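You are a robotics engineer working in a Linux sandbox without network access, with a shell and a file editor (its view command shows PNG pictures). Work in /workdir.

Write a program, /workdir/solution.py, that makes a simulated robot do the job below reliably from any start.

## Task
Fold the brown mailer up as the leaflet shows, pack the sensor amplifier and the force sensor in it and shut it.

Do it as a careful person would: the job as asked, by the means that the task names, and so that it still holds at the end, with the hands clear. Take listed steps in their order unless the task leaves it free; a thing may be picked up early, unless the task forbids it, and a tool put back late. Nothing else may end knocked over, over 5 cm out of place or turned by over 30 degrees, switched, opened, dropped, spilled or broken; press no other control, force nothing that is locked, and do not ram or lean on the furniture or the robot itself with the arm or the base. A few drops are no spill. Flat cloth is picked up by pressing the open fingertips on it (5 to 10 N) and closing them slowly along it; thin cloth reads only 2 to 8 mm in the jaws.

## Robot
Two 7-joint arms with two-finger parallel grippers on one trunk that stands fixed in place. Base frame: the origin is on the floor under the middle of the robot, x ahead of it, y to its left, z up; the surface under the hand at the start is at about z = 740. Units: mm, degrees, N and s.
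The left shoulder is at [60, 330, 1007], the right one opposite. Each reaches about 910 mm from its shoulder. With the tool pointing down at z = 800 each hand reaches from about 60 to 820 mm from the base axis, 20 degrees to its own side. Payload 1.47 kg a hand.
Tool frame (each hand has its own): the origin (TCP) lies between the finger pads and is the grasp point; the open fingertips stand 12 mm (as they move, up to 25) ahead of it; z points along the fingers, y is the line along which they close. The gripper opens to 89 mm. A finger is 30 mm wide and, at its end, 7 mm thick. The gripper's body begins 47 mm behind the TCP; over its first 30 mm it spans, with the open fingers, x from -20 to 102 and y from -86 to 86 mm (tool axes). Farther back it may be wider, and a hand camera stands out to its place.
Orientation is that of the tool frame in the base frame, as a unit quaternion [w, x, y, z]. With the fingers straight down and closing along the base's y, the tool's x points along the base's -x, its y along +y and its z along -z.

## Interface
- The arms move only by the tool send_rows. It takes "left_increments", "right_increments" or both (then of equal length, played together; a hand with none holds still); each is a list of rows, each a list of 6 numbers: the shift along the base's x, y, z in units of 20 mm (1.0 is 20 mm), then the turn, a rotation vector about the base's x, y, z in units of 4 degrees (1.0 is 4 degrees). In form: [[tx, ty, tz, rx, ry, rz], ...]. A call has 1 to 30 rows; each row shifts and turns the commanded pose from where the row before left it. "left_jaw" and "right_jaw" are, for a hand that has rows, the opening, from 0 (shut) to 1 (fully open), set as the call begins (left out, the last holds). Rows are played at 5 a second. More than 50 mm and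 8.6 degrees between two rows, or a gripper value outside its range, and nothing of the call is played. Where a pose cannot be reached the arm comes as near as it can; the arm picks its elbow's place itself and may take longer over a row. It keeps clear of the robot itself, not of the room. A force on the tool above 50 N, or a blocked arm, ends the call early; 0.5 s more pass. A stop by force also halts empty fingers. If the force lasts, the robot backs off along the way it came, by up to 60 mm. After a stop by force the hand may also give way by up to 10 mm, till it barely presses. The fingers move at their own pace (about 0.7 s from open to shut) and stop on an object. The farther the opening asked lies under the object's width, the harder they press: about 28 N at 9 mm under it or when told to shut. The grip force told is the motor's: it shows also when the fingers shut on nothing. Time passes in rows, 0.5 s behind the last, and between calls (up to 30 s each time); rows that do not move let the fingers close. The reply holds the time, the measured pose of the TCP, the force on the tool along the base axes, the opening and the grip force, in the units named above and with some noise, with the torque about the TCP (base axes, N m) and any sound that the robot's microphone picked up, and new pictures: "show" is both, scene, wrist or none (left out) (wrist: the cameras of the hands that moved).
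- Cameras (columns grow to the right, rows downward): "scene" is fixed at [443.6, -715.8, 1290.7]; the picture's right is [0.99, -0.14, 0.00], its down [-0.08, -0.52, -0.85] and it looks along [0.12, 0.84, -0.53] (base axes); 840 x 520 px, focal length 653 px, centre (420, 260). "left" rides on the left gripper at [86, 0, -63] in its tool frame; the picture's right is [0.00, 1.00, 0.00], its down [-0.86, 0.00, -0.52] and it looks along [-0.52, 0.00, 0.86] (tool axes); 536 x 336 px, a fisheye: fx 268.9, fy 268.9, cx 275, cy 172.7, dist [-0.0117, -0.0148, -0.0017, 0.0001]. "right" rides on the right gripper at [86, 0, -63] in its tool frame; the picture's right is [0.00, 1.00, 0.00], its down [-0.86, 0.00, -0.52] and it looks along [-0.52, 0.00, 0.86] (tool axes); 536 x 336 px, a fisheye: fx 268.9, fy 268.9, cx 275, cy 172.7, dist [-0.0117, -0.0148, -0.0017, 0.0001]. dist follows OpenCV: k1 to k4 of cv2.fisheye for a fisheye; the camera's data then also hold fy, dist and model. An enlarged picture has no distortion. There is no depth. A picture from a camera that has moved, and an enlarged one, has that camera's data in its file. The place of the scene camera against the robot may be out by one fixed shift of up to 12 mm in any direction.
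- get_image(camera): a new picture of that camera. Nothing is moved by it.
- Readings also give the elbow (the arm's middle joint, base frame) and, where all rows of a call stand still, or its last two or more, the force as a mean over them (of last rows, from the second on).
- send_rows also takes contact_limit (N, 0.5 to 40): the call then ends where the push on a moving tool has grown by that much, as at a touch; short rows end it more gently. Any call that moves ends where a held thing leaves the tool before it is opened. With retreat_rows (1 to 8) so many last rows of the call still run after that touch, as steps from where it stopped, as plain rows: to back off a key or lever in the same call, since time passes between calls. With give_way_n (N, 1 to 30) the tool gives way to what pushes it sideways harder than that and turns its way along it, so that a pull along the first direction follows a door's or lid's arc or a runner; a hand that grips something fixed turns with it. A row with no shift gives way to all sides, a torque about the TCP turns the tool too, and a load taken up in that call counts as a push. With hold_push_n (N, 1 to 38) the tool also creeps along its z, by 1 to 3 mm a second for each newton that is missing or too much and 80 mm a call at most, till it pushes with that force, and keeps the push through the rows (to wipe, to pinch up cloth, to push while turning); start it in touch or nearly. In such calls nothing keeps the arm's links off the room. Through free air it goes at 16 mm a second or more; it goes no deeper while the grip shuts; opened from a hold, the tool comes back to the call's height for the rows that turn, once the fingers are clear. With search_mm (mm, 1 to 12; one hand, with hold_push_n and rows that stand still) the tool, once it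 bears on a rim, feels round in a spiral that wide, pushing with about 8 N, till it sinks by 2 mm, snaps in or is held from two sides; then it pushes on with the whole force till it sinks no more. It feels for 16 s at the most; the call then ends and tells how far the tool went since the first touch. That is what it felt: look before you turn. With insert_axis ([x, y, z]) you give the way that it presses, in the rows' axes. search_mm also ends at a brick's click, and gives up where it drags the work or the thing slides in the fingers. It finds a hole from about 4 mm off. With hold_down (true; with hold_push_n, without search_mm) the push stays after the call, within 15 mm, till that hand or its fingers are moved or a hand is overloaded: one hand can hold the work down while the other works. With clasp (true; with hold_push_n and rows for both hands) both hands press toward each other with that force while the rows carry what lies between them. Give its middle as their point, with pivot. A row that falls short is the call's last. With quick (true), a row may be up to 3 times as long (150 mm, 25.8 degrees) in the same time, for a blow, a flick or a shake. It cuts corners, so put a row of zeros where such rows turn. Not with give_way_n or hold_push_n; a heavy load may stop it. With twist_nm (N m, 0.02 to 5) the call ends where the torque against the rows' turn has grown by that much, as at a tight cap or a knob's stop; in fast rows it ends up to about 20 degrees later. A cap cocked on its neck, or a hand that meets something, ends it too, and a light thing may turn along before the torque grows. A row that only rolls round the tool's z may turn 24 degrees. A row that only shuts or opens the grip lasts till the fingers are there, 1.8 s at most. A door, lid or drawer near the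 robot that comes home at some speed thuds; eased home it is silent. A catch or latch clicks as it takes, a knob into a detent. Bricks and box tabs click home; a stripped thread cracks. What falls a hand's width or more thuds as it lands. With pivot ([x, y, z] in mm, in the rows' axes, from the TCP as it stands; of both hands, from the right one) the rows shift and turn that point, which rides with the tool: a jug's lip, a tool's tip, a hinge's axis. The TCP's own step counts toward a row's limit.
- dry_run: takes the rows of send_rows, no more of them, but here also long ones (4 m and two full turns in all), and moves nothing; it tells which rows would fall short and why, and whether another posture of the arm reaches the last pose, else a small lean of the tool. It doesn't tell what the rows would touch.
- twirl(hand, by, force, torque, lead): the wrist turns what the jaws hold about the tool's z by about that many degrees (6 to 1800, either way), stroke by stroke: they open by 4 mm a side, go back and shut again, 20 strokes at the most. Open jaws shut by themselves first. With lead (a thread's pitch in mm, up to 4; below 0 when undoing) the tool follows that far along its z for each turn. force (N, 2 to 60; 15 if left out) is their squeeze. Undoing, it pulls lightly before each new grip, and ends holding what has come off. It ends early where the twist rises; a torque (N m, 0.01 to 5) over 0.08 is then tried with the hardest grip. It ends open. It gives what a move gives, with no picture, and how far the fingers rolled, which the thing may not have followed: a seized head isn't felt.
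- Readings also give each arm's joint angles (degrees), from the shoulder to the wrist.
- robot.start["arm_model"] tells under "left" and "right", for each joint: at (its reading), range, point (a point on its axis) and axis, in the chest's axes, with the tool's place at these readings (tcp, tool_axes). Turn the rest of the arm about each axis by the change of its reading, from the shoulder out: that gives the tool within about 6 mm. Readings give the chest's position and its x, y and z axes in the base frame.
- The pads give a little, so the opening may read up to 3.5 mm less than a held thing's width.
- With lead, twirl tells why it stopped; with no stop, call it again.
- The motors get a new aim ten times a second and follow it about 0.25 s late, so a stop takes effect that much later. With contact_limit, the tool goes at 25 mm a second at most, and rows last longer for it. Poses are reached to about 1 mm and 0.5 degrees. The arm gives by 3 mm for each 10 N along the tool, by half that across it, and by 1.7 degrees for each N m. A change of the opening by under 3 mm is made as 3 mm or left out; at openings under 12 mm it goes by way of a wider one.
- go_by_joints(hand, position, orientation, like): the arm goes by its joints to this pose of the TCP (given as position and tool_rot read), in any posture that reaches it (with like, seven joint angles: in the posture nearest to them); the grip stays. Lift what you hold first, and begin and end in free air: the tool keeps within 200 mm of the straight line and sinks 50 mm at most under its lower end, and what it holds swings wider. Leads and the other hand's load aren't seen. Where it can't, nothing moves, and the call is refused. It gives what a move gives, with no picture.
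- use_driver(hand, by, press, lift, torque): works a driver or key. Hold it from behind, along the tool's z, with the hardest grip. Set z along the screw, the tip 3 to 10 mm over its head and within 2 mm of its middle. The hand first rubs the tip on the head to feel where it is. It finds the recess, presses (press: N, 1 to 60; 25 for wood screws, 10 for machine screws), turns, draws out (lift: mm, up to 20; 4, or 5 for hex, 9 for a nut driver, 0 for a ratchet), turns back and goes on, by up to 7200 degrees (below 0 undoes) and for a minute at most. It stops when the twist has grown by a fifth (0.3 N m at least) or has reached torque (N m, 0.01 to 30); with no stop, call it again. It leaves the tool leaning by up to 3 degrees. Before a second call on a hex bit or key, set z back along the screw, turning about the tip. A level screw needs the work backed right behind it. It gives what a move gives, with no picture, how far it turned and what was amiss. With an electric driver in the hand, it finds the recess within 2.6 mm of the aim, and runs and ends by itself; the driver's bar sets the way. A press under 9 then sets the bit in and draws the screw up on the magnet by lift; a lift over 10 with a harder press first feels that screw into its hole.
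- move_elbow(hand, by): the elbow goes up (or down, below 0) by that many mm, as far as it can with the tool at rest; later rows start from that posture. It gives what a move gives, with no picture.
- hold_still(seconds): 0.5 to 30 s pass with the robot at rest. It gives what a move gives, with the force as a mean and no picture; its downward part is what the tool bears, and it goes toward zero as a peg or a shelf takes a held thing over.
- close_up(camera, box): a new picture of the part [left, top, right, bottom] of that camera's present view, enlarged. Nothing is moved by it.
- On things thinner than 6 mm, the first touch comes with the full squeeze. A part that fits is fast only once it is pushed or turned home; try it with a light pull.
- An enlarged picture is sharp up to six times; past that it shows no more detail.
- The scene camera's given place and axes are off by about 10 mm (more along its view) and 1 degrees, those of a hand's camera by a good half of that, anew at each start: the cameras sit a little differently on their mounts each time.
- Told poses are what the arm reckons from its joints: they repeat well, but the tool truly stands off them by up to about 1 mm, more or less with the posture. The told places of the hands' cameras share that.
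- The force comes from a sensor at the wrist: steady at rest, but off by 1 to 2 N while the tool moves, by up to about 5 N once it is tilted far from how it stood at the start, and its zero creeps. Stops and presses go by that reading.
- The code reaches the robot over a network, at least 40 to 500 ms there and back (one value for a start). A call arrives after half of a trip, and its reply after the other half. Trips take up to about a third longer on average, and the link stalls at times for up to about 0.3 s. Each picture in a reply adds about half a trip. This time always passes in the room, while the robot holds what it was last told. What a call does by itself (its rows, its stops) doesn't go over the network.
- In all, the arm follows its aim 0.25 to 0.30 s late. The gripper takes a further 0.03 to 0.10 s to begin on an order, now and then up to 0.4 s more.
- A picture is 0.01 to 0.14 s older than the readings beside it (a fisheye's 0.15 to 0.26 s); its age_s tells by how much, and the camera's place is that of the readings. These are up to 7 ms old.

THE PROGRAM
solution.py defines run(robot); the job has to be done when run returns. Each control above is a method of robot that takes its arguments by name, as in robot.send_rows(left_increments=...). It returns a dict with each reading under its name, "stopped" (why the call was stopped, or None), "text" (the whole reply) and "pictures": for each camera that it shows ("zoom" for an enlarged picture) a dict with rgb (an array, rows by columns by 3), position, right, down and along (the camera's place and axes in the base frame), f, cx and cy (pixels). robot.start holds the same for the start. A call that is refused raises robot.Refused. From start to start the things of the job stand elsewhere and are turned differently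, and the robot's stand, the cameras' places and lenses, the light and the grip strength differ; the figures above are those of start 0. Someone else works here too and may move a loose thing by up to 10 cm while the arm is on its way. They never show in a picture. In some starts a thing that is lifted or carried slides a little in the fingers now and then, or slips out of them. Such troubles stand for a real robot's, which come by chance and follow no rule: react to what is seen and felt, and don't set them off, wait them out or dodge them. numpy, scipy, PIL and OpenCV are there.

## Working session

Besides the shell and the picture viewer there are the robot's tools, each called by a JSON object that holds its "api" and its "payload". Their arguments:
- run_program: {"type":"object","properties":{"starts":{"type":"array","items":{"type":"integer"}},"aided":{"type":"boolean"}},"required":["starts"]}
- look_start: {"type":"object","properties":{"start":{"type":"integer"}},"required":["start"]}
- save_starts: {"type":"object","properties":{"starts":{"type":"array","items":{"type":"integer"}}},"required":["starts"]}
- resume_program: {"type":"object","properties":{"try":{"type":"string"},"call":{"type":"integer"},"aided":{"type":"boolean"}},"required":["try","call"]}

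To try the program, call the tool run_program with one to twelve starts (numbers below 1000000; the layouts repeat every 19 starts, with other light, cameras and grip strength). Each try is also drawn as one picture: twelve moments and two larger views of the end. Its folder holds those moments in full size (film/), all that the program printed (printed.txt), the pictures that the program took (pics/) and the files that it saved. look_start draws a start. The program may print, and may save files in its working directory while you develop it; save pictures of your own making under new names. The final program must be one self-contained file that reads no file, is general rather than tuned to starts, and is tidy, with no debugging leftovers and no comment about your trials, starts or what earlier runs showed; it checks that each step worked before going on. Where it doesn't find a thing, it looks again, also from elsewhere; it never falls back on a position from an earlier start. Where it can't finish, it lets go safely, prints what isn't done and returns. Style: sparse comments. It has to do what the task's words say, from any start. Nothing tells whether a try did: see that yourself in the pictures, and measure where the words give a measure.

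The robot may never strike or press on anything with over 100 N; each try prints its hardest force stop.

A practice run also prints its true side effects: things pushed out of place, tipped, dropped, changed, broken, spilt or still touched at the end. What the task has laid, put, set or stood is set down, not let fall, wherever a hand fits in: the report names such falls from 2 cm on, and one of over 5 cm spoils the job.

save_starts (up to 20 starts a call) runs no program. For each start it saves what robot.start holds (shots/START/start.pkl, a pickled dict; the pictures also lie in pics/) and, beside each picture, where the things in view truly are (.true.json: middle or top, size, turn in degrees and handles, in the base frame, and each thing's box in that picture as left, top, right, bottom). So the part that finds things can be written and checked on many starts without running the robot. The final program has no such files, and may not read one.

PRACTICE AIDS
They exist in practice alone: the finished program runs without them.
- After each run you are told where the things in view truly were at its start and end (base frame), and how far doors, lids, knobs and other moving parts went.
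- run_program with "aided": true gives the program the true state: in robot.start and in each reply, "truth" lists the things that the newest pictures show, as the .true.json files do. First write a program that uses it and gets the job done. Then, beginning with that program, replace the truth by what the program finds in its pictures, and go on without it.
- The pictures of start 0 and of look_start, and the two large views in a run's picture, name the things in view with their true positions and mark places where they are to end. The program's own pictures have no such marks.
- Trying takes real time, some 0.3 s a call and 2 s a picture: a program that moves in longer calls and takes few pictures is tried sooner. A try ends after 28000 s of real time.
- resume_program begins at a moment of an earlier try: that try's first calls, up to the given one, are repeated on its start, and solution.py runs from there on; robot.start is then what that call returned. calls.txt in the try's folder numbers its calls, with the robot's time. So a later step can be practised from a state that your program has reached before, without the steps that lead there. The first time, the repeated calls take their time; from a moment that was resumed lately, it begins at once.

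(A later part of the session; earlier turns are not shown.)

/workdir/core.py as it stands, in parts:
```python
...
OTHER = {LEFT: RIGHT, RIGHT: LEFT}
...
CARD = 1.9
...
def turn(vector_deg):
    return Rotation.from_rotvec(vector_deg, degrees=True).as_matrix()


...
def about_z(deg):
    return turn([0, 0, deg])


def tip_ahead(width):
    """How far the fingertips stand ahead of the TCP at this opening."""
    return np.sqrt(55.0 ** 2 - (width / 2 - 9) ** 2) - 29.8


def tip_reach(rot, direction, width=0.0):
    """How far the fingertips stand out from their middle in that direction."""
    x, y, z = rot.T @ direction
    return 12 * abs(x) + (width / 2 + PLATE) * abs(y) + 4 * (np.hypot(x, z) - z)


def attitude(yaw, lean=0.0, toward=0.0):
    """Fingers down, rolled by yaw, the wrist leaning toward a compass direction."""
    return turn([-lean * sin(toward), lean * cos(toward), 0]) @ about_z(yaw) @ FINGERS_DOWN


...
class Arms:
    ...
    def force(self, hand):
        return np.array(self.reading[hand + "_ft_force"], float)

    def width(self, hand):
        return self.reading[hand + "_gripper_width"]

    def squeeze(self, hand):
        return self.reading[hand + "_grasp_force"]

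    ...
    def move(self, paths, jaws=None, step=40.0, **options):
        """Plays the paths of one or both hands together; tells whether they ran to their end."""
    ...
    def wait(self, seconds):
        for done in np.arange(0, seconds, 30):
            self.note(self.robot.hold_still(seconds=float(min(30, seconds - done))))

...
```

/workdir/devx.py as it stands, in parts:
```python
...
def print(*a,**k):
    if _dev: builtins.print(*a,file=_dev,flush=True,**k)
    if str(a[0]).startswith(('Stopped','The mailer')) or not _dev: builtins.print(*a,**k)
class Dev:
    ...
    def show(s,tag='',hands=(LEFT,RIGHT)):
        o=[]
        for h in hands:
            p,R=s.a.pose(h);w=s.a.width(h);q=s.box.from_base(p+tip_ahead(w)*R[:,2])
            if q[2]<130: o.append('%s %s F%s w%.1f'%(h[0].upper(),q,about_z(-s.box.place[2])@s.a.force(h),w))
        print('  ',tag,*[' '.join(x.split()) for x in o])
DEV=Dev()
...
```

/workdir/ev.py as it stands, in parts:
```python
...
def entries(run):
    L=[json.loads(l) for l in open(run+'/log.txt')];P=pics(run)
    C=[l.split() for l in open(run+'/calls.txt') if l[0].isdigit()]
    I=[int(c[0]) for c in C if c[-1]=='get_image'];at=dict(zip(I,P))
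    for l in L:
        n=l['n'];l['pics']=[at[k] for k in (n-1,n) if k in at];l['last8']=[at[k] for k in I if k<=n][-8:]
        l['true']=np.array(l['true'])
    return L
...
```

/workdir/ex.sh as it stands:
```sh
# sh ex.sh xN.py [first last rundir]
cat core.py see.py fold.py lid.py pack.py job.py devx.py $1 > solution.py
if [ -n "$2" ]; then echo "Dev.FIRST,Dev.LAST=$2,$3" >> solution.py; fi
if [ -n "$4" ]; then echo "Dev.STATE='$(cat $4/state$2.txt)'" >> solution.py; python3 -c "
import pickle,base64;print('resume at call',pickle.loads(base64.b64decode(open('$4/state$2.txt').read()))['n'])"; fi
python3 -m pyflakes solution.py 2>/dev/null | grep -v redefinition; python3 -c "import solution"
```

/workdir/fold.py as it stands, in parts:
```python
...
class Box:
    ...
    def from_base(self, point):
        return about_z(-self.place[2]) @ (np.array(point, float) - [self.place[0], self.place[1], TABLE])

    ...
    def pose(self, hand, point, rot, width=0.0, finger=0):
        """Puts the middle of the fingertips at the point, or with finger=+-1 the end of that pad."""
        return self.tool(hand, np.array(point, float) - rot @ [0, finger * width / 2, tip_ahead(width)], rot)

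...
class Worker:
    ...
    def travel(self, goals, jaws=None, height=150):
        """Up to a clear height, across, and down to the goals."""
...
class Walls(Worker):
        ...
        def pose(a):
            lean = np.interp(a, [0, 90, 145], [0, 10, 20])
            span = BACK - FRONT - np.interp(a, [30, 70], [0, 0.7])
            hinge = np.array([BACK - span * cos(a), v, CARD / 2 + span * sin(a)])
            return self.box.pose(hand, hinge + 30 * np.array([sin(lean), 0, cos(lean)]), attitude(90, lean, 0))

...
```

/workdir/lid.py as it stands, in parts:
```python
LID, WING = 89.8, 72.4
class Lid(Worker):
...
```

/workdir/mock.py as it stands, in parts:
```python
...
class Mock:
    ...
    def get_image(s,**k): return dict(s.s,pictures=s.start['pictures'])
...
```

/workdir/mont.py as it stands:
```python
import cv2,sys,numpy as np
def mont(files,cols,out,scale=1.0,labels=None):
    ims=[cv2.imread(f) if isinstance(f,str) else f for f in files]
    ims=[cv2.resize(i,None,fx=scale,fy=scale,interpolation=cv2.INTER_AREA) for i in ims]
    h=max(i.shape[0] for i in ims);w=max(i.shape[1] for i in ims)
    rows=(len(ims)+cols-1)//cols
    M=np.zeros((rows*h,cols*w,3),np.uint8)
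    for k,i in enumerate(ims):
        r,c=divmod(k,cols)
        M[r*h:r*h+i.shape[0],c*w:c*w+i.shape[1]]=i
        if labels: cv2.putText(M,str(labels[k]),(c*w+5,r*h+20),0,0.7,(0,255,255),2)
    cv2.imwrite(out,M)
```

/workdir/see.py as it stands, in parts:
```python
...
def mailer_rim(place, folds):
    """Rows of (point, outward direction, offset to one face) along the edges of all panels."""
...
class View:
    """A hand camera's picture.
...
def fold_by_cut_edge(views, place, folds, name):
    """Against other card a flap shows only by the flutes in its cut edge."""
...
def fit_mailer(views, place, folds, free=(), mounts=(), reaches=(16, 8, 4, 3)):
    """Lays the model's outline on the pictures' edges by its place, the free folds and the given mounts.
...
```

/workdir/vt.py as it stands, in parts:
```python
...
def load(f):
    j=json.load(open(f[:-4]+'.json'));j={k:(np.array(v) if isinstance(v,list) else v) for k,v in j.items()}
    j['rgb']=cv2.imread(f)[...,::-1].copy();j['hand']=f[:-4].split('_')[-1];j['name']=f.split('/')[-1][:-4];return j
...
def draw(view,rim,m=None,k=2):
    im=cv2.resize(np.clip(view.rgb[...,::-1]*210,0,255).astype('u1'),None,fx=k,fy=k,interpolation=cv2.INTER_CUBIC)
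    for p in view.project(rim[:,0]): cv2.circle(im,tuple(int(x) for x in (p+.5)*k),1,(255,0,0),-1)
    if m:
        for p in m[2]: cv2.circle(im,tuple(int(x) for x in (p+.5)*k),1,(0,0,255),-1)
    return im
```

```bash
cd /workdir; cat > x3.py <<'E'
def angs(tag,hand,names,cams=None):
    s=DEV;s.fresh={};want=['brown mailer '+n for n in names]
    for c in cams or (OTHER[hand],'scene',hand):
        s.get_image(camera=c)
        if all(w in s.fresh for w in want): break
    p,R=s.a.pose(hand);w=s.a.width(hand);q=s.box.from_base(p+tip_ahead(w)*R[:,2])
    m=s.fresh.get('brown mailer')
    print('  ',tag,[s.fresh[w]['now'] if w in s.fresh else None for w in want],q,'F',about_z(-s.box.place[2])@s.a.force(hand),'w',w,'g',s.a.squeeze(hand),m and (m['centre'],m['tilt']))
def close(self, hand, v=10):
        arms = self.arms
        def fork(lid, pitch, width=38, out=0):
            rot = turn([0, lid - pitch, 0]) @ attitude(90, 0, 90)
            return self.pose(hand, LID - 24.6 + out, v, -CARD / 2 - (width - 38) / 2, rot, width, -1, lid)
        N=('lid','tuck flap','left lid wing','right lid wing','front wall')
        self.travel({hand: fork(0, -25, 60, 60)}, {hand: 60}, 200)
        arms.move({hand: fork(0, -25, 60)}, step=15)
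        arms.move({hand: fork(0, -25)}, {hand: 38});angs('0',hand,N)
        arc = (8, -17), (16, -9), (24, -1), (32, 7), (40, 15), (50, 25), (56, 30), (62, 33), (67, 28), (71, 18), (75, 8), (79, 0), (85, 0), (90, 0)
        for step in arc:
            arms.move({hand: fork(*step)}, step=10);angs(str(step),hand,N)
            if np.linalg.norm(arms.force(hand))>25: break
        raise SystemExit
Lid.close=close
def run(robot,run=run):
    try: run(robot)
    except SystemExit: pass
E
sh ex.sh x3.py 6 6 runs/049_start3
```

```text
resume at call 308
```

{"api": "resume_program", "payload": {"try": "049_start3", "call": 308, "aided": true}}

```text
start 3: the program ran to its end; ended at 571 s after 36 calls; force stops 1, the hardest at 54 N; side effects: mailer lid is still touched; mailer flap is still touched; picture: runs/050_start3/film.png
truly, at the start (base frame, mm): brown mailer middle [510.0, 39.0, 741.0], turned -129.0 degrees; sensor amplifier middle [723.0, 140.0, 748.0], turned -111.0 degrees; brown mailer inside top [513.0, 37.0, 742.0], turned -129.0 degrees; force sensor middle [726.0, -203.0, 749.0], turned -150.0 degrees; red bridge middle [528.0, 380.0, 745.0], turned -75.0 degrees; lobed disc middle [543.0, -694.0, 745.0], turned -70.0 degrees; brown mailer left front ear middle [514.0, 162.0, 741.0], turned to -0.0 degrees (shut 90.0, open 0.0); brass cam middle [532.0, -777.0, 751.0], turned -117.0 degrees; end cap middle [623.0, 350.0, 747.0], turned -90.0 degrees; brown mailer left inner wall middle [617.0, 174.0, 741.0], turned to -0.0 degrees (shut 90.0, open 0.0); brown mailer left wall top middle [598.0, 150.0, 741.0], turned to -0.0 degrees (shut 90.0, open 0.0); brown mailer left outer wall middle [579.0, 125.0, 741.0],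 turned to -0.0 degrees (shut 90.0, open 0.0); output flange middle [633.0, -700.0, 767.0], turned -90.0 degrees; end cap middle [623.0, 405.0, 747.0], turned -90.0 degrees; drive cover middle [598.0, -579.0, 749.0], turned -115.0 degrees; brown mailer front wall middle [452.0, 86.0, 741.0], turned to 0.0 degrees (shut 90.0, open 0.0)
truly, at the end (base frame, mm): brown mailer middle [428.0, -112.0, 830.0], turned -92.0 degrees; sensor amplifier middle [424.0, -76.0, 838.0], turned -180.0 degrees; brown mailer inside top [432.0, -112.0, 832.0], turned -92.0 degrees; force sensor middle [430.0, -138.0, 841.0], turned -158.0 degrees; brown mailer tuck flap middle [433.0, -112.0, 987.0], turned to 89.4 degrees (shut 90.0, open 0.0); brown mailer lid middle [460.0, -113.0, 943.0], turned to -11.3 degrees (shut 90.0, open 0.0); brown mailer right lid wing middle [436.0, -186.0, 943.0], turned to 87.4 degrees (shut 90.0, open 0.0); brown mailer left lid wing middle [441.0, -37.0, 943.0], turned to 81.1 degrees (shut 90.0, open 0.0); brown mailer back wall middle [467.0, -113.0, 870.0], turned to 87.9 degrees (shut 90.0, open 0.0); brown mailer right wall top middle [411.0, -190.0, 886.0], turned to 86.1 degrees (shut 90.0, open 0.0); brown mailer left wall top middle [417.0, -33.0, 886.0], turned to 95.0 degrees (shut 90.0, open 0.0); brown mailer right inner wall middle [418.0, -188.0, 859.0], turned to 93.1 degrees (shut 90.0, open 0.0); brown mailer front wall middle [377.0, -111.0, 846.0], turned to 89.6 degrees (shut 90.0, open 0.0); brown mailer left inner wall middle [424.0, -36.0, 858.0], turned to 84.3 degrees (shut 90.0, open 0.0); brown mailer left outer wall middle [424.0, -31.0, 858.0], turned to 89.5 degrees (shut 90.0, open 0.0); red bridge middle [528.0,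 380.0, 745.0], turned -75.0 degrees
truly, parts that move: brown mailer left front ear turns from 90 (shut) to 0 (open) degrees: -0 at the start, -5.3 to 140.6 on the way, 89.4 at the end; brown mailer left inner wall turns from 90 (shut) to 0 (open) degrees: -0 at the start, -0 to 106.4 on the way, 84.3 at the end; brown mailer left wall top turns from 90 (shut) to 0 (open) degrees: -0 at the start, -0 to 102.6 on the way, 95 at the end; brown mailer left outer wall turns from 90 (shut) to 0 (open) degrees: -0 at the start, -2.8 to 90.4 on the way, 89.5 at the end; brown mailer front wall turns from 90 (shut) to 0 (open) degrees: 0 at the start, -34.1 to 142.5 on the way, 89.6 at the end; brown mailer right inner wall turns from 90 (shut) to 0 (open) degrees: -0 at the start, -0 to 108.7 on the way, 93.1 at the end; brown mailer right lid wing turns from 90 (shut) to 0 (open) degrees: 0 at the start, -0.3 to 150.4 on the way, 87.4 at the end; brown mailer right back ear turns from 90 (shut) to 0 (open) degrees: 0 at the start, 0 to 146.9 on the way, 89.4 at the end
Stopped because a hand ran into something. Not done: shutting the lid.
```

```bash
cd /workdir; cut -c1-170 runs/050_start3/dev.txt; python3 - <<'E'
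import glob
from mont import *
f=sorted(glob.glob('runs/050_start3/pics/*left.png'))[1:]
print(len(f))
mont(f[-12:],4,'v/a.png',0.6,[x.split('/')[-1][:-4] for x in f[-12:]])
E
grep -h "left wing" runs/049*/dev.txt | cut -c1-150; grep -h "closed\|pressed" runs/049*/dev.txt | cut -c1-120 | paste - -
```

```text
== 6 shut #308 t541 gap 999 slack 999
   0 [-0.9, 103.5, 81.6, 87.5, 89.5] [ 29.9  -9.5 133. ] F [-0.4  0.5  1.5] w 38.4 g 0.2 ([466.0, -54.0, 741.0], 0)
   (8, -17) [5.7, 105.2, 81.6, 87.5, 89.5] [ 19.6  -9.6 129.3] F [-0.5 -0.6  1.8] w 38.8 g 0.2 ([466.0, -54.0, 741.0], 0)
   (16, -9) [10.9, 106.5, 81.6, 87.5, 89.5] [ 10.6  -9.6 125.5] F [0.5 0.8 1.7] w 38.8 g 0.5 ([466.0, -54.0, 741.0], 0)
   (24, -1) [16.2, 110.9, 81.6, 87.5, 89.5] [  1.4  -9.2 120. ] F [0.8 0.5 1.9] w 38.8 g 0.5 ([463.0, -53.0, 741.0], 0)
   (32, 7) [20.5, 117.7, 81.5, 87.5, 89.6] [ -7.4  -9.4 113.2] F [-0.1 -0.4  1.7] w 38.1 g 0.5 ([457.0, -54.0, 741.0], 0)
   (40, 15) [23.3, 124.2, 81.4, 87.5, 89.6] [-12.5  -8.8 106.9] F [ 1.9 -0.1  4.6] w 38.8 g 2.0 ([453.0, -53.0, 741.0], 0)
   (50, 25) [6.6, 155.2, 81.1, 87.4, 89.6] [-20.9  -9.4  93.1] F [ 0.1 -0.2  0. ] w 37.6 g 4.7 ([416.0, -53.0, 744.0], 4)
   (56, 30) [15.8, 143.6, 81.1, 87.4, 89.6] [-23.8 -10.4  87.3] F [-0.1 -0.8  0.8] w 38.4 g 0.6 ([416.0, -54.0, 741.0], 0)
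   (62, 33) [21.4, 140.8, 81.1, 87.4, 89.6] [-26.7  -9.2  80.8] F [0.2 0.5 1.2] w 39.3 g 2.6 ([416.0, -53.0, 741.0], 0)
   (67, 28) [22.2, 136.8, 81.1, 87.4, 89.6] [-31.  -10.2  76.5] F [ 0.2 -0.1  0.9] w 38.4 g 1.4 ([416.0, -54.0, 741.0], 0)
  #331 row 2 (right hand): the held thing left the tool
   (71, 18) [15.5, 135.3, 81.1, 87.4, 89.6] [-33.2  -9.8  75.2] F [-0.1  0.5  0.9] w 38.1 g 1.0 ([413.0, -53.0, 741.0], 0)
   (75, 8) [7.3, 135.3, 81.1, 87.4, 89.6] [-34.9 -10.2  75. ] F [ 1.  -0.7  3.4] w 38.8 g 2.1 ([409.0, -54.0, 741.0], 0)
   (79, 0) [0.8, 135.3, 81.1, 87.4, 89.6] [-34.   -9.2  77.4] F [ 1.1 -3.1 11.7] w 38.8 g 1.7 ([407.0, -53.0, 741.0], 0)
  #340 row 2 (right hand): the force on the tool passed its limit at 54 N (the readings are from after the
Stopped because a hand ran into something. Not done: shutting the lid.
12
#405 [465.2 -61.8  -2.5] err [ 0.5 -0.8 -0.2] q1.03 lid -1 tuck 74/73 left wing 89/88 right wing 93/88
#381 [471.7 -54.1  -0.5] err [1.7 0.2 0.4] q1.08 lid -1 tuck 74/72 left wing 87/87 right wing 88/88
#393 [506.3 -61.3  -0.4] err [ 0.6 -0.3  0.2] q1.06 lid -1 tuck 72/73 left wing 84/87 right wing 81/88
#308 [467.7 -53.   -1.6] err [1.3 1.  0.2] q1.04 lid -1 tuck 72/72 left wing 84/82 right wing 88/88
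#424 [469.7 -56.2  -0.5] err [-0.3 -0.5  0.4] q1.04 lid 1 tuck 73/72 left wing 89/89 right wing 92/90
#346 [469.8 -57.5  -0.6] err [ 0.1 -0.5 -0.4] q1.08 lid -1 tuck 70/71 left wing 86/87 right wing 86/88
#340 [469.8 -60.   -2.3] err [-0.2 -0.7 -0.3] q1.03 lid 0 tuck 74/74 left wing 85/88 right wing 87/90
#381 [475.9 -58.2   0.3] err [1.2 0.8 0.1] q1.01 lid -0 tuck 74/73 left wing 88/88 right wing 85/88
#422 [464.4 -55.2  -2.3] err [-0.6 -0.8 -0.3] q1.05 lid -0 tuck 73/72 left wing 82/87 right wing 90/88
   closed R [-36.6 -10.1 56.4] F[-0.3 -0.4 4.5] w38.4	   pressed R [-26.5 2. 55.9] F[-4.4 -3.4 19.7] w0.0
   closed R [-37.4 -10.5 56.8] F[ 0.5 -1.7 5. ] w37.5	   pressed R [-27.2 1.5 55.9] F[-2.5 -5. 18.3] w0.0
   closed R [-37.5 -10. 57.5] F[-0.3 -0.9 5.1] w38.2	   pressed R [-27. 1.2 56.1] F[-4.3 -4.2 19.7] w0.0
   closed R [-36.9 -10.1 56.8] F[ 1.1 -1. 4.6] w38.4	   pressed R [-26.6 1. 55.6] F[-1.7 -4.9 18.8] w0.0
   closed R [-37.3 -9.4 56.7] F[ 0.1 -0.9 4.9] w38.5	   pressed R [-27. 1.9 55.6] F[-2.1 -3.9 17.9] w0.0
   closed R [-37.6 -9.8 56.9] F[-0.1 -1.3 5.1] w38.4	   pressed R [-26.9 0.5 55.9] F[-3.7 -6.6 19.7] w0.0
   closed R [-35.7 -10.1 56.3] F[-0. -1.9 5.3] w38.9	   pressed R [-26.5 0.2 55.9] F[-4. -5.5 18.5] w0.0
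   closed R [-36.1 -9.9 56.1] F[ 0.6 -1.2 5.4] w38.1	   pressed R [-25.4 2.6 55.7] F[-1.2 -2.4 19.4] w0.0
```

View /workdir/v/a.png

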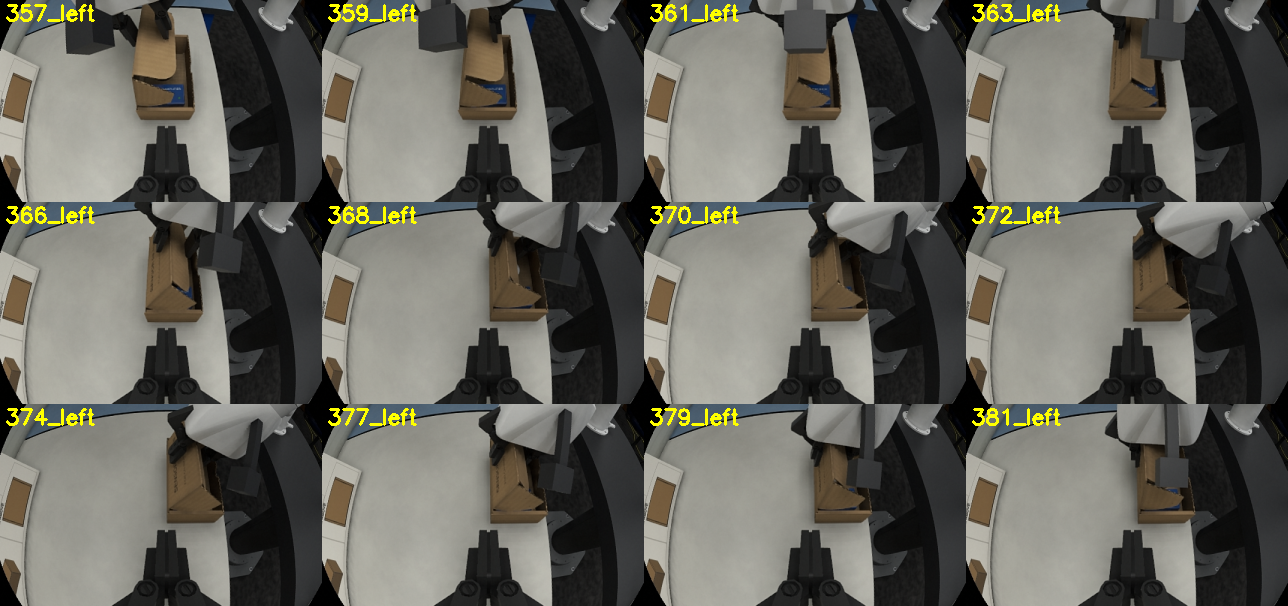

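```bash
cd /workdir
sed -n '/^def angs/,/^def close/p' x3.py | sed '$d' > xa.py; cat >> xa.py <<'E'
def run(robot,run=run):
    try: run(robot)
    except SystemExit: pass
E
cat xa.py > x4.py; cat >> x4.py <<'E'
def fold_wing(self, hand, angle=150, along=54, approach=True):
        arms, rot = self.arms, attitude(90, 65, 90)
        reach = tip_reach(rot, [0, -1, 0], 0)
        N=('lid','back wall','left lid wing','right lid wing')
        def pose(out, inside, width=50):
            return self.pose(hand, along, WING + out + reach, inside, rot, width, 1)
        if approach:
            self.travel({hand: pose(70, -40)}, {hand: 50}, 120)
        DEV.show('pinch')
        arms.move({hand: [pose(*p) for p in ((70, -40), (25, -35), (25, -14), (27, 7), (19, 24))]}, {hand: 50}, step=20);angs('a',hand,N,(hand,'scene'))
        arms.move({hand: [pose(*p) for p in ((1, 34), (-16, 34), (-26, 30))]}, step=20);angs('b',hand,N,(hand,'scene'))
        inside = 26 * np.tan(np.radians(180 - angle)) + 1.1
        arms.move({hand: pose(-26, inside, inside + 1)}, {hand: inside + 1});angs('c',hand,N,(hand,'scene'))
        arms.wait(5);angs('d',hand,N,(hand,'scene'));DEV.show('d')
        arms.move({hand: pose(-24, 32)}, {hand: 50})
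        arms.move({hand: [pose(-5, 32), pose(70, 32)]}, step=20);angs('e',hand,N,(hand,'scene'))
        self.box.folds[hand + " wing"] = 88
Lid.fold_wing=fold_wing
E
sh ex.sh x4.py 5 5 runs/049_start3
```

```text
resume at call 270
```

{"api": "resume_program", "payload": {"try": "049_start3", "call": 270, "aided": true}}

```text
start 3: the program ran to its end; ended at 543 s after 52 calls; force stops 0; side effects: none; picture: runs/051_start3/film.png
truly, at the start (base frame, mm): brown mailer middle [510.0, 39.0, 741.0], turned -129.0 degrees; sensor amplifier middle [723.0, 140.0, 748.0], turned -111.0 degrees; brown mailer inside top [513.0, 37.0, 742.0], turned -129.0 degrees; force sensor middle [726.0, -203.0, 749.0], turned -150.0 degrees; red bridge middle [528.0, 380.0, 745.0], turned -75.0 degrees; lobed disc middle [543.0, -694.0, 745.0], turned -70.0 degrees; brown mailer left front ear middle [514.0, 162.0, 741.0], turned to -0.0 degrees (shut 90.0, open 0.0); brass cam middle [532.0, -777.0, 751.0], turned -117.0 degrees; end cap middle [623.0, 350.0, 747.0], turned -90.0 degrees; brown mailer left inner wall middle [617.0, 174.0, 741.0], turned to -0.0 degrees (shut 90.0, open 0.0); brown mailer left wall top middle [598.0, 150.0, 741.0], turned to -0.0 degrees (shut 90.0, open 0.0); brown mailer left outer wall middle [579.0, 125.0, 741.0], turned to -0.0 degrees (shut 90.0, open 0.0); output flange middle [633.0, -700.0, 767.0], turned -90.0 degrees; end cap middle [623.0, 405.0, 747.0], turned -90.0 degrees; drive cover middle [598.0, -579.0, 749.0], turned -115.0 degrees; brown mailer front wall middle [452.0, 86.0, 741.0], turned to 0.0 degrees (shut 90.0, open 0.0)
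truly, at the end (base frame, mm): brown mailer middle [467.0, -54.0, 741.0], turned -92.0 degrees; sensor amplifier middle [467.0, -19.0, 750.0], turned 179.0 degrees; brown mailer inside top [471.0, -54.0, 742.0], turned -92.0 degrees; force sensor middle [472.0, -80.0, 751.0], turned -160.0 degrees; brown mailer right lid wing middle [491.0, -128.0, 844.0], turned to 87.2 degrees (shut 90.0, open 0.0); brown mailer left lid wing middle [495.0, 19.0, 844.0], turned to 86.2 degrees (shut 90.0, open 0.0); brown mailer right wall top middle [465.0, -133.0, 799.0], turned to 86.3 degrees (shut 90.0, open 0.0); brown mailer left wall top middle [470.0, 25.0, 799.0], turned to 94.0 degrees (shut 90.0, open 0.0); brown mailer tuck flap middle [490.0, -54.0, 897.0], turned to 72.0 degrees (shut 90.0, open 0.0); brown mailer right outer wall middle [465.0, -135.0, 770.0], turned to 89.5 degrees (shut 90.0, open 0.0); brown mailer left outer wall middle [470.0, 27.0, 770.0], turned to 89.5 degrees (shut 90.0, open 0.0); brown mailer right inner wall middle [465.0, -130.0, 771.0], turned to 93.0 degrees (shut 90.0, open 0.0); brown mailer left inner wall middle [469.0, 22.0, 770.0], turned to 85.3 degrees (shut 90.0, open 0.0); brown mailer right front ear middle [439.0, -132.0, 768.0], turned to 89.4 degrees (shut 90.0, open 0.0); brown mailer left front ear middle [443.0, 26.0, 768.0], turned to 89.4 degrees (shut 90.0, open 0.0); brown mailer lid middle [514.0, -55.0, 844.0], turned to -0.2 degrees (shut 90.0, open 0.0)
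truly, parts that move: brown mailer left front ear turns from 90 (shut) to 0 (open) degrees: -0 at the start, -5.3 to 140.6 on the way, 89.4 at the end; brown mailer left inner wall turns from 90 (shut) to 0 (open) degrees: -0 at the start, -0 to 106.4 on the way, 85.3 at the end; brown mailer left wall top turns from 90 (shut) to 0 (open) degrees: -0 at the start, -0 to 102.6 on the way, 94 at the end; brown mailer left outer wall turns from 90 (shut) to 0 (open) degrees: -0 at the start, -2.8 to 90.4 on the way, 89.5 at the end; brown mailer front wall turns from 90 (shut) to 0 (open) degrees: 0 at the start, -34.1 to 142.5 on the way, 89.5 at the end; brown mailer right inner wall turns from 90 (shut) to 0 (open) degrees: -0 at the start, -0 to 108.7 on the way, 93 at the end; brown mailer right lid wing turns from 90 (shut) to 0 (open) degrees: 0 at the start, -0.2 to 150 on the way, 87.2 at the end; brown mailer right back ear turns from 90 (shut) to 0 (open) degrees: 0 at the start, 0 to 146.9 on the way, 89.4 at the end
The mailer is folded, packed and shut.
```

```bash
cd /workdir; cut -c1-190 runs/051_start3/dev.txt; cat ev.py vt.py
```

```text
== 5 fold_flaps #270 t470 gap 999 slack 999
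#274 [466.4 -53.5  -1.8] err [1.  0.8 0.1] q1.00 back 90 lid -1
     Lbe 89 Lfe 89 Linner 84 Louter 90 Ltop 95 Rbe 89 Rfe 89 Rinner 93 Router 90 Rtop 86
   pinch L [111.6 148.1 112.8] F[ 1. -0.9 0.6] w50.3 R [ 46.6 -62.1 109.1] F[ 0.7 -1.2 0.7] w2.0
   a [-0.1, None, 50.9, 2.5] [ 46.9  97.3 113. ] F [1.6 0.1 0.2] w 50.0 g 0.1 ([463.0, -57.0, 741.0], 0)
   b [0.1, None, 130.3, 1.0] [ 41.1  51.7 113. ] F [-0.1  0.2 -0.1] w 50.3 g 0.5 ([465.0, -56.0, 741.0], 0)
   c [0.1, None, 146.9, -0.0] [ 38.6  52.1 113.1] F [ 0.2 -0.3 -0.5] w 17.7 g 0.3 ([466.0, -55.0, 741.0], 0)
   d [0.1, None, 147.0, -0.0] [ 38.6  52.1 113.1] F [ 0.3 -0.4 -0.5] w 18.0 g 0.5 ([466.0, -55.0, 741.0], 0)
   d L [ 38.6 52.1 113.1] F[ 0.3 -0.4 -0.5] w18.0 R [ 46.6 -61.8 108.9] F[ 0.1 -0.1 1. ] w2.0
   e [0.2, 89.8, 86.3, -0.0] [ 39.  147.8 113.1] F [ 0.3 -0.8  0.7] w 49.6 g 0.1 ([467.0, -55.0, 741.0], 0)
   pinch L [-11.5 78.5 41.4] F[-0.1 -0.1 0.3] w6.8
   a [8.0, 91.3, 86.2, 47.9] [ 47.1 -97.7  92.9] F [ 2.  -1.   0.2] w 49.6 g 0.0 ([466.0, -54.0, 741.0], 0)
   b [0.8, 90.8, 86.2, 133.2] [ 41.  -51.7  92.4] F [-0.4 -1.1  1. ] w 50.0 g 0.7 ([467.0, -53.0, 741.0], 0)
   c [0.4, 89.7, 86.2, 150.0] [ 39.  -52.4  92.8] F [0.8 0.  0.3] w 17.7 g 0.7 ([467.0, -55.0, 741.0], 0)
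   d [0.4, 89.7, 86.2, 149.3] [ 39.  -52.3  92.9] F [ 0.9 -0.2  0.6] w 17.7 g 0.7 ([467.0, -54.0, 741.0], 0)
   d L [-11.5 78.1 41.8] F[ 0.1 -1. 0.5] w6.8 R [ 39. -52.3 92.9] F[ 0.9 -0.2 0.6] w17.7
   e [-0.2, 89.7, 86.2, 87.2] [  38.6 -147.8   93.2] F [ 0.2 -0.7  1.1] w 50.3 g 0.0 ([467.0, -54.0, 741.0], 0)
#322 [468.4 -52.8  -1.6] err [1.2 1.1 0.4] q1.03 lid 0/-0 tuck 72/72 left wing 84/86 right wing 95/87
     front 90
The mailer is folded, packed and shut.
from vt import *
import sys
def entries(run):
    L=[json.loads(l) for l in open(run+'/log.txt')];P=pics(run)
    C=[l.split() for l in open(run+'/calls.txt') if l[0].isdigit()]
    I=[int(c[0]) for c in C if c[-1]=='get_image'];at=dict(zip(I,P))
    for l in L:
        n=l['n'];l['pics']=[at[k] for k in (n-1,n) if k in at];l['last8']=[at[k] for k in I if k<=n][-8:]
        l['true']=np.array(l['true'])
    return L
def calib(L,mode):
    l=[l for l in L if not l['folds'] and len(l['pics'])==2][-1]
    M={h:np.zeros(7) for h in SIDE};V=[View(p,M[p['hand']]) for p in l['last8']]
    pl,_,q=fit_mailer(V,np.array(l['place']),{},mounts=list(M.values()))
    if mode==1: M={v.picture['hand']:v.mount+v.pose_error for v in V[4:6]}
    return M,pl-l['true'],V
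if __name__=='__main__':
  for run in sys.argv[1:]:
    run=glob.glob('runs/'+run)[0];L=entries(run)
    for mode in (0,1):
        M,e,V=calib(L,mode);E={h:[] for h in SIDE};A={}
        for l in L:
            A.update({k:v for k,v in l['angles'].items()})
            if np.isnan(l['true'][0]) or 'back' not in l['folds'] or len(l['pics'])!=1 or 'right outer' in l['folds']: continue
            p=l['pics'][0];v=View(p,M[p['hand']]);f={k:x for k,x in A.items() if k in PANELS}
            pl,fo,q=fit_mailer([v],np.array(l['place']),f,('back','lid'),reaches=(6,3,3))
            E[p['hand']].append(np.r_[pl-l['true'],fo['back']-f['back']])
        print(run[5:],mode,'flat',e,*[(h[0],np.mean(x,0)) for h,x in E.items() if x])
    print('      own',*[v.pose_error[:6] for v in V[4:6]])
import json,glob,pickle,time
exec(open('core.py').read()+open('see.py').read())
np.set_printoptions(precision=2, suppress=True, linewidth=200)
from mont import mont
def load(f):
    j=json.load(open(f[:-4]+'.json'));j={k:(np.array(v) if isinstance(v,list) else v) for k,v in j.items()}
    j['rgb']=cv2.imread(f)[...,::-1].copy();j['hand']=f[:-4].split('_')[-1];j['name']=f.split('/')[-1][:-4];return j
def pics(run,skip0=True):
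    return [load(f) for f in sorted(glob.glob(run+'/pics/*.png')) if ('/000_' not in f or not skip0) and f.endswith(('left.png','right.png'))]
FIX={'front wall':(-46,0),'back wall':(46.2,0),'left outer wall':(0,80.6),'right outer wall':(0,-80.6),'lid':(104.2,0),'tuck flap':(194,0),'left wall top':(0,138.8),'right wall top':(0,-138.8),'left inner wall':(0,143.6),'right inner wall':(0,-143.6)}
def true_place(T):
    A=[(0,0)];B=[T['brown mailer']['centre'][:2]]
    for n,p in FIX.items():
        if 'brown mailer '+n in T: A.append(p);B.append(T['brown mailer '+n]['pivot'][:2])
    A=np.array(A,float);B=np.array(B,float);x=A-A.mean(0);y=B-B.mean(0)
    a=np.degrees(np.arctan2((x[:,0]*y[:,1]-x[:,1]*y[:,0]).sum(),(x*y).sum())) if len(A)>2 else (T['brown mailer']['yaw']+180)%180-90
    return np.r_[(B-A@about_z(a)[:2,:2].T).mean(0),a]
def draw(view,rim,m=None,k=2):
    im=cv2.resize(np.clip(view.rgb[...,::-1]*210,0,255).astype('u1'),None,fx=k,fy=k,interpolation=cv2.INTER_CUBIC)
    for p in view.project(rim[:,0]): cv2.circle(im,tuple(int(x) for x in (p+.5)*k),1,(255,0,0),-1)
    if m:
        for p in m[2]: cv2.circle(im,tuple(int(x) for x in (p+.5)*k),1,(0,0,255),-1)
    return im
```

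```bash
cd /workdir; sed -n '275,309p' runs/049_start3/calls.txt | awk '{printf "%s %s %s; ",$1,$2,substr($4,1,4)}'; cat > solution.py <<'E'
def run(robot):
    for c in ('left','scene','right'):
        print(c,[(t['name'][13:],t['now']) for t in robot.get_image(camera=c)['truth'] if 'wing' in t['name'] or t['name'].endswith(('lid','flap'))])
E
```

```text
275 475.9 send; 276 477.1 send; 277 478.5 send; 278 479.6 hold; 279 481.6 send; 280 484.1 send; 281 485.7 send; 282 487.2 send; 283 492.9 hold; 284 493.8 send; 285 495.5 send; 286 497.7 send; 287 501.4 send; 288 502.2 send; 289 505.8 hold; 290 507.2 send; 291 510.2 send; 292 514.0 send; 293 515.3 send; 294 516.5 send; 295 518.0 send; 296 519.2 send; 297 522.2 send; 298 523.7 send; 299 524.5 send; 300 530.1 hold; 301 531.5 send; 302 533.1 send; 303 534.2 send; 304 535.2 send; 305 539.7 send; 306 540.9 hold; 307 541.0 get_; 308 541.2 get_; 309 544.1 send; 
```

{"api": "resume_program", "payload": {"try": "049_start3", "call": 285, "aided": true}}

```text
start 3: the program ran to its end; ended at 496 s after 3 calls; force stops 0; side effects: mailer lid is still touched; mailer right dust is still touched; picture: runs/052_start3/film.png
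truly, at the start (base frame, mm): brown mailer middle [510.0, 39.0, 741.0], turned -129.0 degrees; sensor amplifier middle [723.0, 140.0, 748.0], turned -111.0 degrees; brown mailer inside top [513.0, 37.0, 742.0], turned -129.0 degrees; force sensor middle [726.0, -203.0, 749.0], turned -150.0 degrees; red bridge middle [528.0, 380.0, 745.0], turned -75.0 degrees; lobed disc middle [543.0, -694.0, 745.0], turned -70.0 degrees; brown mailer left front ear middle [514.0, 162.0, 741.0], turned to -0.0 degrees (shut 90.0, open 0.0); brass cam middle [532.0, -777.0, 751.0], turned -117.0 degrees; end cap middle [623.0, 350.0, 747.0], turned -90.0 degrees; brown mailer left inner wall middle [617.0, 174.0, 741.0], turned to -0.0 degrees (shut 90.0, open 0.0); brown mailer left wall top middle [598.0, 150.0, 741.0], turned to -0.0 degrees (shut 90.0, open 0.0); brown mailer left outer wall middle [579.0, 125.0, 741.0], turned to -0.0 degrees (shut 90.0, open 0.0); output flange middle [633.0, -700.0, 767.0], turned -90.0 degrees; end cap middle [623.0, 405.0, 747.0], turned -90.0 degrees; drive cover middle [598.0, -579.0, 749.0], turned -115.0 degrees; brown mailer front wall middle [452.0, 86.0, 741.0], turned to 0.0 degrees (shut 90.0, open 0.0)
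truly, at the end (base frame, mm): brown mailer middle [466.0, -55.0, 741.0], turned -92.0 degrees; sensor amplifier middle [466.0, -20.0, 750.0], turned 179.0 degrees; brown mailer inside top [470.0, -55.0, 742.0], turned -92.0 degrees; force sensor middle [471.0, -81.0, 751.0], turned -160.0 degrees; brown mailer right lid wing middle [509.0, -150.0, 844.0], turned to 0.0 degrees (shut 90.0, open 0.0); brown mailer right wall top middle [464.0, -133.0, 799.0], turned to 86.4 degrees (shut 90.0, open 0.0); brown mailer lid middle [512.0, -56.0, 844.0], turned to 0.2 degrees (shut 90.0, open 0.0); brown mailer left lid wing middle [493.0, 20.0, 844.0], turned to 81.6 degrees (shut 90.0, open 0.0); brown mailer right inner wall middle [464.0, -131.0, 771.0], turned to 92.9 degrees (shut 90.0, open 0.0); brown mailer right outer wall middle [464.0, -136.0, 770.0], turned to 89.5 degrees (shut 90.0, open 0.0); brown mailer tuck flap middle [512.0, -56.0, 914.0], turned to 0.7 degrees (shut 90.0, open 0.0); brown mailer right front ear middle [437.0, -133.0, 768.0], turned to 89.4 degrees (shut 90.0, open 0.0); brown mailer left wall top middle [469.0, 24.0, 799.0], turned to 95.0 degrees (shut 90.0, open 0.0); brown mailer back wall middle [512.0, -56.0, 770.0], turned to 89.9 degrees (shut 90.0, open 0.0); brown mailer left back ear middle [495.0, 23.0, 768.0], turned to 89.4 degrees (shut 90.0, open 0.0); brown mailer left outer wall middle [469.0, 26.0, 770.0], turned to 89.6 degrees (shut 90.0, open 0.0)
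truly, parts that move: brown mailer left front ear turns from 90 (shut) to 0 (open) degrees: -0 at the start, -0 to 89.4 on the way, 89.4 at the end; brown mailer left inner wall turns from 90 (shut) to 0 (open) degrees: -0 at the start, -0 to 84.3 on the way, 84.3 at the end; brown mailer left wall top turns from 90 (shut) to 0 (open) degrees: -0 at the start, -0 to 95 on the way, 95 at the end; brown mailer left outer wall turns from 90 (shut) to 0 (open) degrees: -0 at the start, -0 to 89.6 on the way, 89.6 at the end; brown mailer front wall turns from 90 (shut) to 0 (open) degrees: 0 at the start, 0 to 89.3 on the way, 89.3 at the end; brown mailer right lid wing turns from 90 (shut) to 0 (open) degrees: 1.3 at the start, -0.3 to 2.8 on the way, 0 at the end; brown mailer right wall top turns from 90 (shut) to 0 (open) degrees: 86.4 at the start, 86.4 to 86.4 on the way, 86.4 at the end; brown mailer tuck flap turns from 90 (shut) to 0 (open) degrees: 0.7 at the start, 0.7 to 0.7 on the way, 0.7 at the end
left [('right lid wing', 0.0), ('lid', 0.3), ('left lid wing', 81.6), ('tuck flap', 0.7)]
scene [('right lid wing', 0.0), ('lid', 0.2), ('left lid wing', 81.6), ('tuck flap', 0.7)]
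right [('right lid wing', 0.0), ('lid', 0.2), ('left lid wing', 81.6), ('tuck flap', 0.7)]
```

```bash
cd /workdir; cat > solution.py <<'E'
def run(robot):
    s=robot.start
    print({k:s[k] for k in s if k.startswith('left') and 'joint' not in k})
    for c in ('left',):
        print(c,[(t['name'][13:],t['now']) for t in robot.get_image(camera=c)['truth'] if 'wing' in t['name'] or t['name'].endswith(('lid','flap'))])
E
```

```text
(no output)
```

{"api": "resume_program", "payload": {"try": "049_start3", "call": 283, "aided": true}}

```text
start 3: the program ran to its end; ended at 493 s after 1 calls; force stops 0; side effects: mailer lid is still touched; mailer right dust is still touched; mailer left dust is still touched; picture: runs/053_start3/film.png
truly, at the start (base frame, mm): brown mailer middle [510.0, 39.0, 741.0], turned -129.0 degrees; sensor amplifier middle [723.0, 140.0, 748.0], turned -111.0 degrees; brown mailer inside top [513.0, 37.0, 742.0], turned -129.0 degrees; force sensor middle [726.0, -203.0, 749.0], turned -150.0 degrees; red bridge middle [528.0, 380.0, 745.0], turned -75.0 degrees; lobed disc middle [543.0, -694.0, 745.0], turned -70.0 degrees; brown mailer left front ear middle [514.0, 162.0, 741.0], turned to -0.0 degrees (shut 90.0, open 0.0); brass cam middle [532.0, -777.0, 751.0], turned -117.0 degrees; end cap middle [623.0, 350.0, 747.0], turned -90.0 degrees; brown mailer left inner wall middle [617.0, 174.0, 741.0], turned to -0.0 degrees (shut 90.0, open 0.0); brown mailer left wall top middle [598.0, 150.0, 741.0], turned to -0.0 degrees (shut 90.0, open 0.0); brown mailer left outer wall middle [579.0, 125.0, 741.0], turned to -0.0 degrees (shut 90.0, open 0.0); output flange middle [633.0, -700.0, 767.0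], turned -90.0 degrees; end cap middle [623.0, 405.0, 747.0], turned -90.0 degrees; drive cover middle [598.0, -579.0, 749.0], turned -115.0 degrees; brown mailer front wall middle [452.0, 86.0, 741.0], turned to 0.0 degrees (shut 90.0, open 0.0)
truly, at the end (base frame, mm): brown mailer middle [466.0, -55.0, 741.0], turned -92.0 degrees; sensor amplifier middle [466.0, -20.0, 750.0], turned 179.0 degrees; brown mailer inside top [470.0, -55.0, 742.0], turned -92.0 degrees; force sensor middle [471.0, -82.0, 751.0], turned -160.0 degrees; brown mailer right lid wing middle [509.0, -150.0, 844.0], turned to 0.1 degrees (shut 90.0, open 0.0); brown mailer left lid wing middle [503.0, -1.0, 844.0], turned to 147.8 degrees (shut 90.0, open 0.0); brown mailer right wall top middle [464.0, -134.0, 799.0], turned to 86.4 degrees (shut 90.0, open 0.0); brown mailer left wall top middle [469.0, 24.0, 799.0], turned to 95.0 degrees (shut 90.0, open 0.0); brown mailer lid middle [512.0, -56.0, 844.0], turned to 0.2 degrees (shut 90.0, open 0.0); brown mailer right back ear middle [490.0, -134.0, 768.0], turned to 89.4 degrees (shut 90.0, open 0.0); brown mailer tuck flap middle [512.0, -56.0, 914.0], turned to 0.7 degrees (shut 90.0, open 0.0); brown mailer left back ear middle [495.0, 23.0, 768.0], turned to 89.4 degrees (shut 90.0, open 0.0); brown mailer right inner wall middle [464.0, -131.0, 771.0], turned to 92.9 degrees (shut 90.0, open 0.0); brown mailer right outer wall middle [464.0, -136.0, 770.0], turned to 89.5 degrees (shut 90.0, open 0.0); brown mailer left inner wall middle [468.0, 21.0, 770.0], turned to 84.3 degrees (shut 90.0, open 0.0); brown mailer left outer wall middle [469.0, 26.0, 770.0], turned to 89.6 degrees (shut 90.0, open 0.0)
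truly, parts that move: brown mailer left front ear turns from 90 (shut) to 0 (open) degrees: -0 at the start, -0 to 89.4 on the way, 89.4 at the end; brown mailer left inner wall turns from 90 (shut) to 0 (open) degrees: -0 at the start, -0 to 84.3 on the way, 84.3 at the end; brown mailer left wall top turns from 90 (shut) to 0 (open) degrees: -0 at the start, -0 to 95 on the way, 95 at the end; brown mailer left outer wall turns from 90 (shut) to 0 (open) degrees: -0 at the start, -0 to 89.6 on the way, 89.6 at the end; brown mailer front wall turns from 90 (shut) to 0 (open) degrees: 0 at the start, 0 to 89.3 on the way, 89.3 at the end; brown mailer right lid wing turns from 90 (shut) to 0 (open) degrees: 1.3 at the start, -0.3 to 2.8 on the way, 0.1 at the end; brown mailer right wall top turns from 90 (shut) to 0 (open) degrees: 86.4 at the start, 86.4 to 86.4 on the way, 86.4 at the end; brown mailer tuck flap turns from 90 (shut) to 0 (open) degrees: 0.7 at the start, 0.7 to 0.7 on the way, 0.7 at the end
{'left_position': [507.3, 20.3, 863.3], 'left_tool_rot': [-0.384, -0.589, 0.606, -0.372], 'left_ft_force': [-0.2, -0.4, 0.2], 'left_mean force': [-0.09, -0.42, 0.31], 'left_ft_torque': [0.06, 0.02, -0.09], 'left_gripper_width': 17.7, 'left_grasp_force': 0.5, 'left_elbow': [266.9, 524.9, 1096.0]}
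left [('right lid wing', 0.1), ('left lid wing', 147.8), ('lid', 0.2), ('tuck flap', 0.7)]
```

```bash
cd /workdir; cat > t11.py <<'E'
from ev import *
for run in sorted(glob.glob('runs/049*')):
    L=entries(run);o=[]
    for l in L:
        if 'right wing' in l['folds'] and l['folds']['lid']<40 and len(l['pics'])==2:
            V=[View(p,np.array(l['mounts'][p['hand']])) for p in l['pics']]
            pl,fo,q=fit_mailer(V,np.array(l['place']),l['folds'],('lid','tuck'),reaches=(6,3,3))
            for v in V:
                n=v.picture['hand']+' wing'
                o.append('%s true %.0f fit %.0f cut own %d both %d'%(n,l['angles'][n],l['folds'][n],fold_by_cut_edge([v],pl,fo,n),fold_by_cut_edge(V,pl,fo,n)))
            if run.endswith('t3'): cv2.imwrite('v/a.png',np.hstack([draw(v,mailer_rim(pl,fo),k=3)[100:800,450:1200] for v in V]))
    print(run[9:],o)
E
python3 t11.py
```

```text
start0 ['left wing true 88 fit 89 cut own 70 both 70', 'right wing true 88 fit 93 cut own 76 both 76']
start1 []
start10 ['left wing true 87 fit 87 cut own 78 both 78', 'right wing true 88 fit 88 cut own 74 both 74']
start2 ['left wing true 87 fit 84 cut own 70 both 70', 'right wing true 88 fit 81 cut own 72 both 72']
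start3 ['left wing true 82 fit 84 cut own 70 both 70', 'right wing true 88 fit 88 cut own 72 both 72']
start4 ['left wing true 89 fit 89 cut own 72 both 72', 'right wing true 90 fit 92 cut own 74 both 74']
start5 ['left wing true 87 fit 86 cut own 70 both 70', 'right wing true 88 fit 86 cut own 72 both 72']
start6 ['left wing true 88 fit 85 cut own 104 both 104', 'right wing true 90 fit 87 cut own 72 both 72']
start7 ['left wing true 88 fit 88 cut own 70 both 70', 'right wing true 88 fit 85 cut own 88 both 88']
start8 ['left wing true 87 fit 82 cut own 70 both 70', 'right wing true 88 fit 90 cut own 88 both 88']
```

View /workdir/v/a.png

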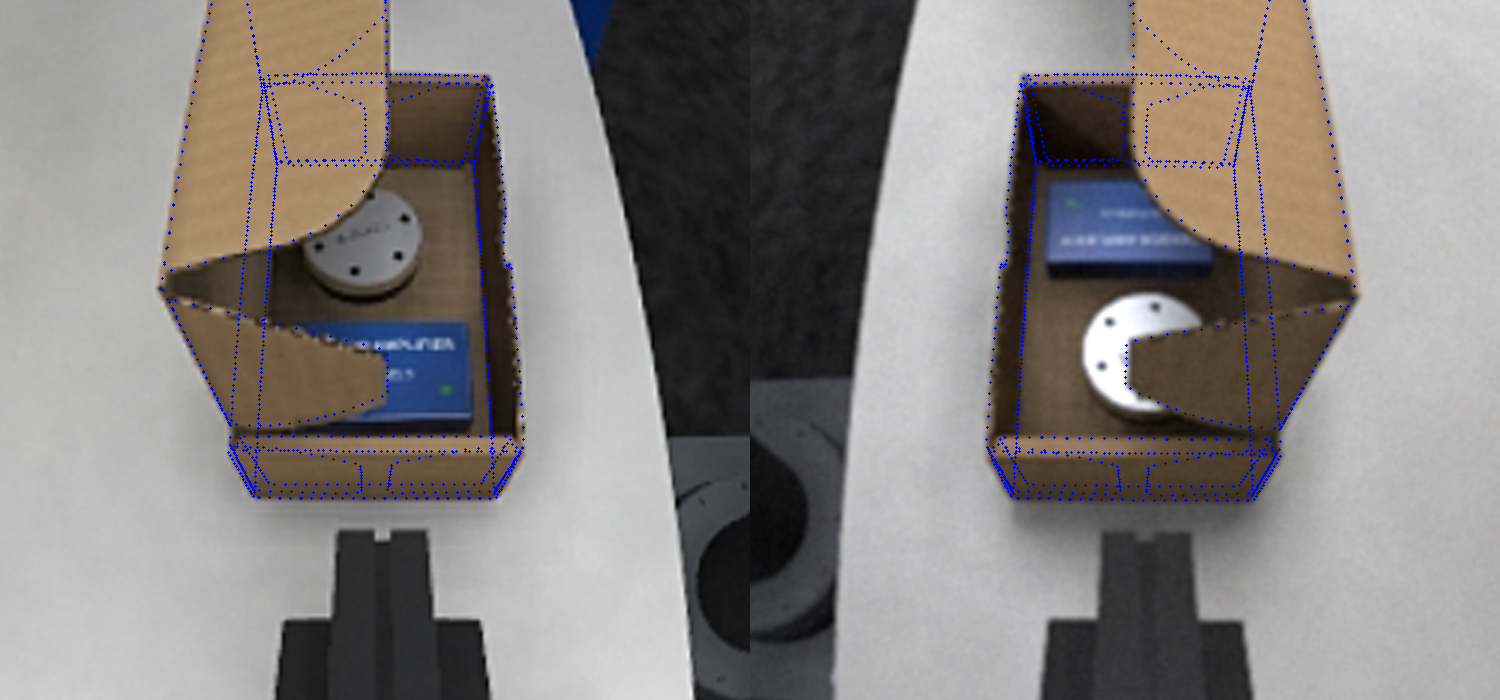

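```bash
cd /workdir
python3 - <<'E'
import pickle,json,glob,numpy as np
s=pickle.load(open('shots/1/start.pkl','rb'))
print(s['arm_model']['left']); print(s['left_joint angles'],s['left_elbow'])
for k in range(19):
    T={}
    for f in glob.glob('shots/%d/pics/*.true.json'%k):
        j=json.load(open(f)); 
        for t in (j if isinstance(j,list) else j['things']): T.setdefault(t['name'],t)
    b=T.get('red bridge');h=T.get('holder base')
    print(k,b and b['centre'][:2],h and (h['centre'],h.get('size')),end=' | ')
E
```

```text
{'at': [40.83, -8.46, -11.97, 114.29, -1.83, 74.07, -150.48], 'range': [[-175.0, 175.0], [-116.0, 118.0], [-175.0, 175.0], [-3.0, 181.0], [-175.0, 175.0], [-95.0, 178.0], [-175.0, 175.0]], 'point': [[60.0, 330.0, 0.0], [60.0, 330.0, 0.0], [27.4, 358.2, 289.8], [73.0, 333.2, 297.4], [379.3, 162.8, 277.4], [379.3, 162.8, 277.4], [445.4, 125.4, 180.3]], 'axis': [[0.0, 0.0, -1.0], [0.6538, 0.7567, 0.0], [0.1113, -0.0961, -0.9891], [0.4844, 0.8743, -0.0305], [-0.8367, 0.4732, 0.2758], [0.4923, 0.8704, 0.0002], [0.001, -0.0008, 1.0]], 'slides': [False, False, False, False, False, False, False], 'tcp': [445.2, 125.5, 30.5], 'tool_axes': [[-1.0, -0.0005, 0.001], [-0.0005, 1.0, 0.0008], [-0.001, 0.0008, -1.0]]}
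[40.8, -8.5, -12.0, 114.3, -1.8, 74.1, -150.5] [73.0, 333.1, 1304.1]
0 [528.0, 330.0] None | 1 [478.0, 280.0] None | 2 [628.0, 430.0] None | 3 [528.0, 380.0] None | 4 [528.0, 380.0] None | 5 None None | 6 [528.0, 380.0] None | 7 [478.0, 330.0] ([528.0, 500.0, 806.0], [108.0, 108.0, 132.0]) | 8 None None | 9 [528.0, 280.0] ([578.0, 450.0, 806.0], [108.0, 108.0, 132.0]) | 10 [528.0, 380.0] None | 11 [528.0, 380.0] ([578.0, 550.0, 806.0], [108.0, 108.0, 132.0]) | 12 None None | 13 None None | 14 [578.0, 380.0] None | 15 None None | 16 [528.0, 380.0] None | 17 None None | 18 [478.0, 280.0] None | 
```

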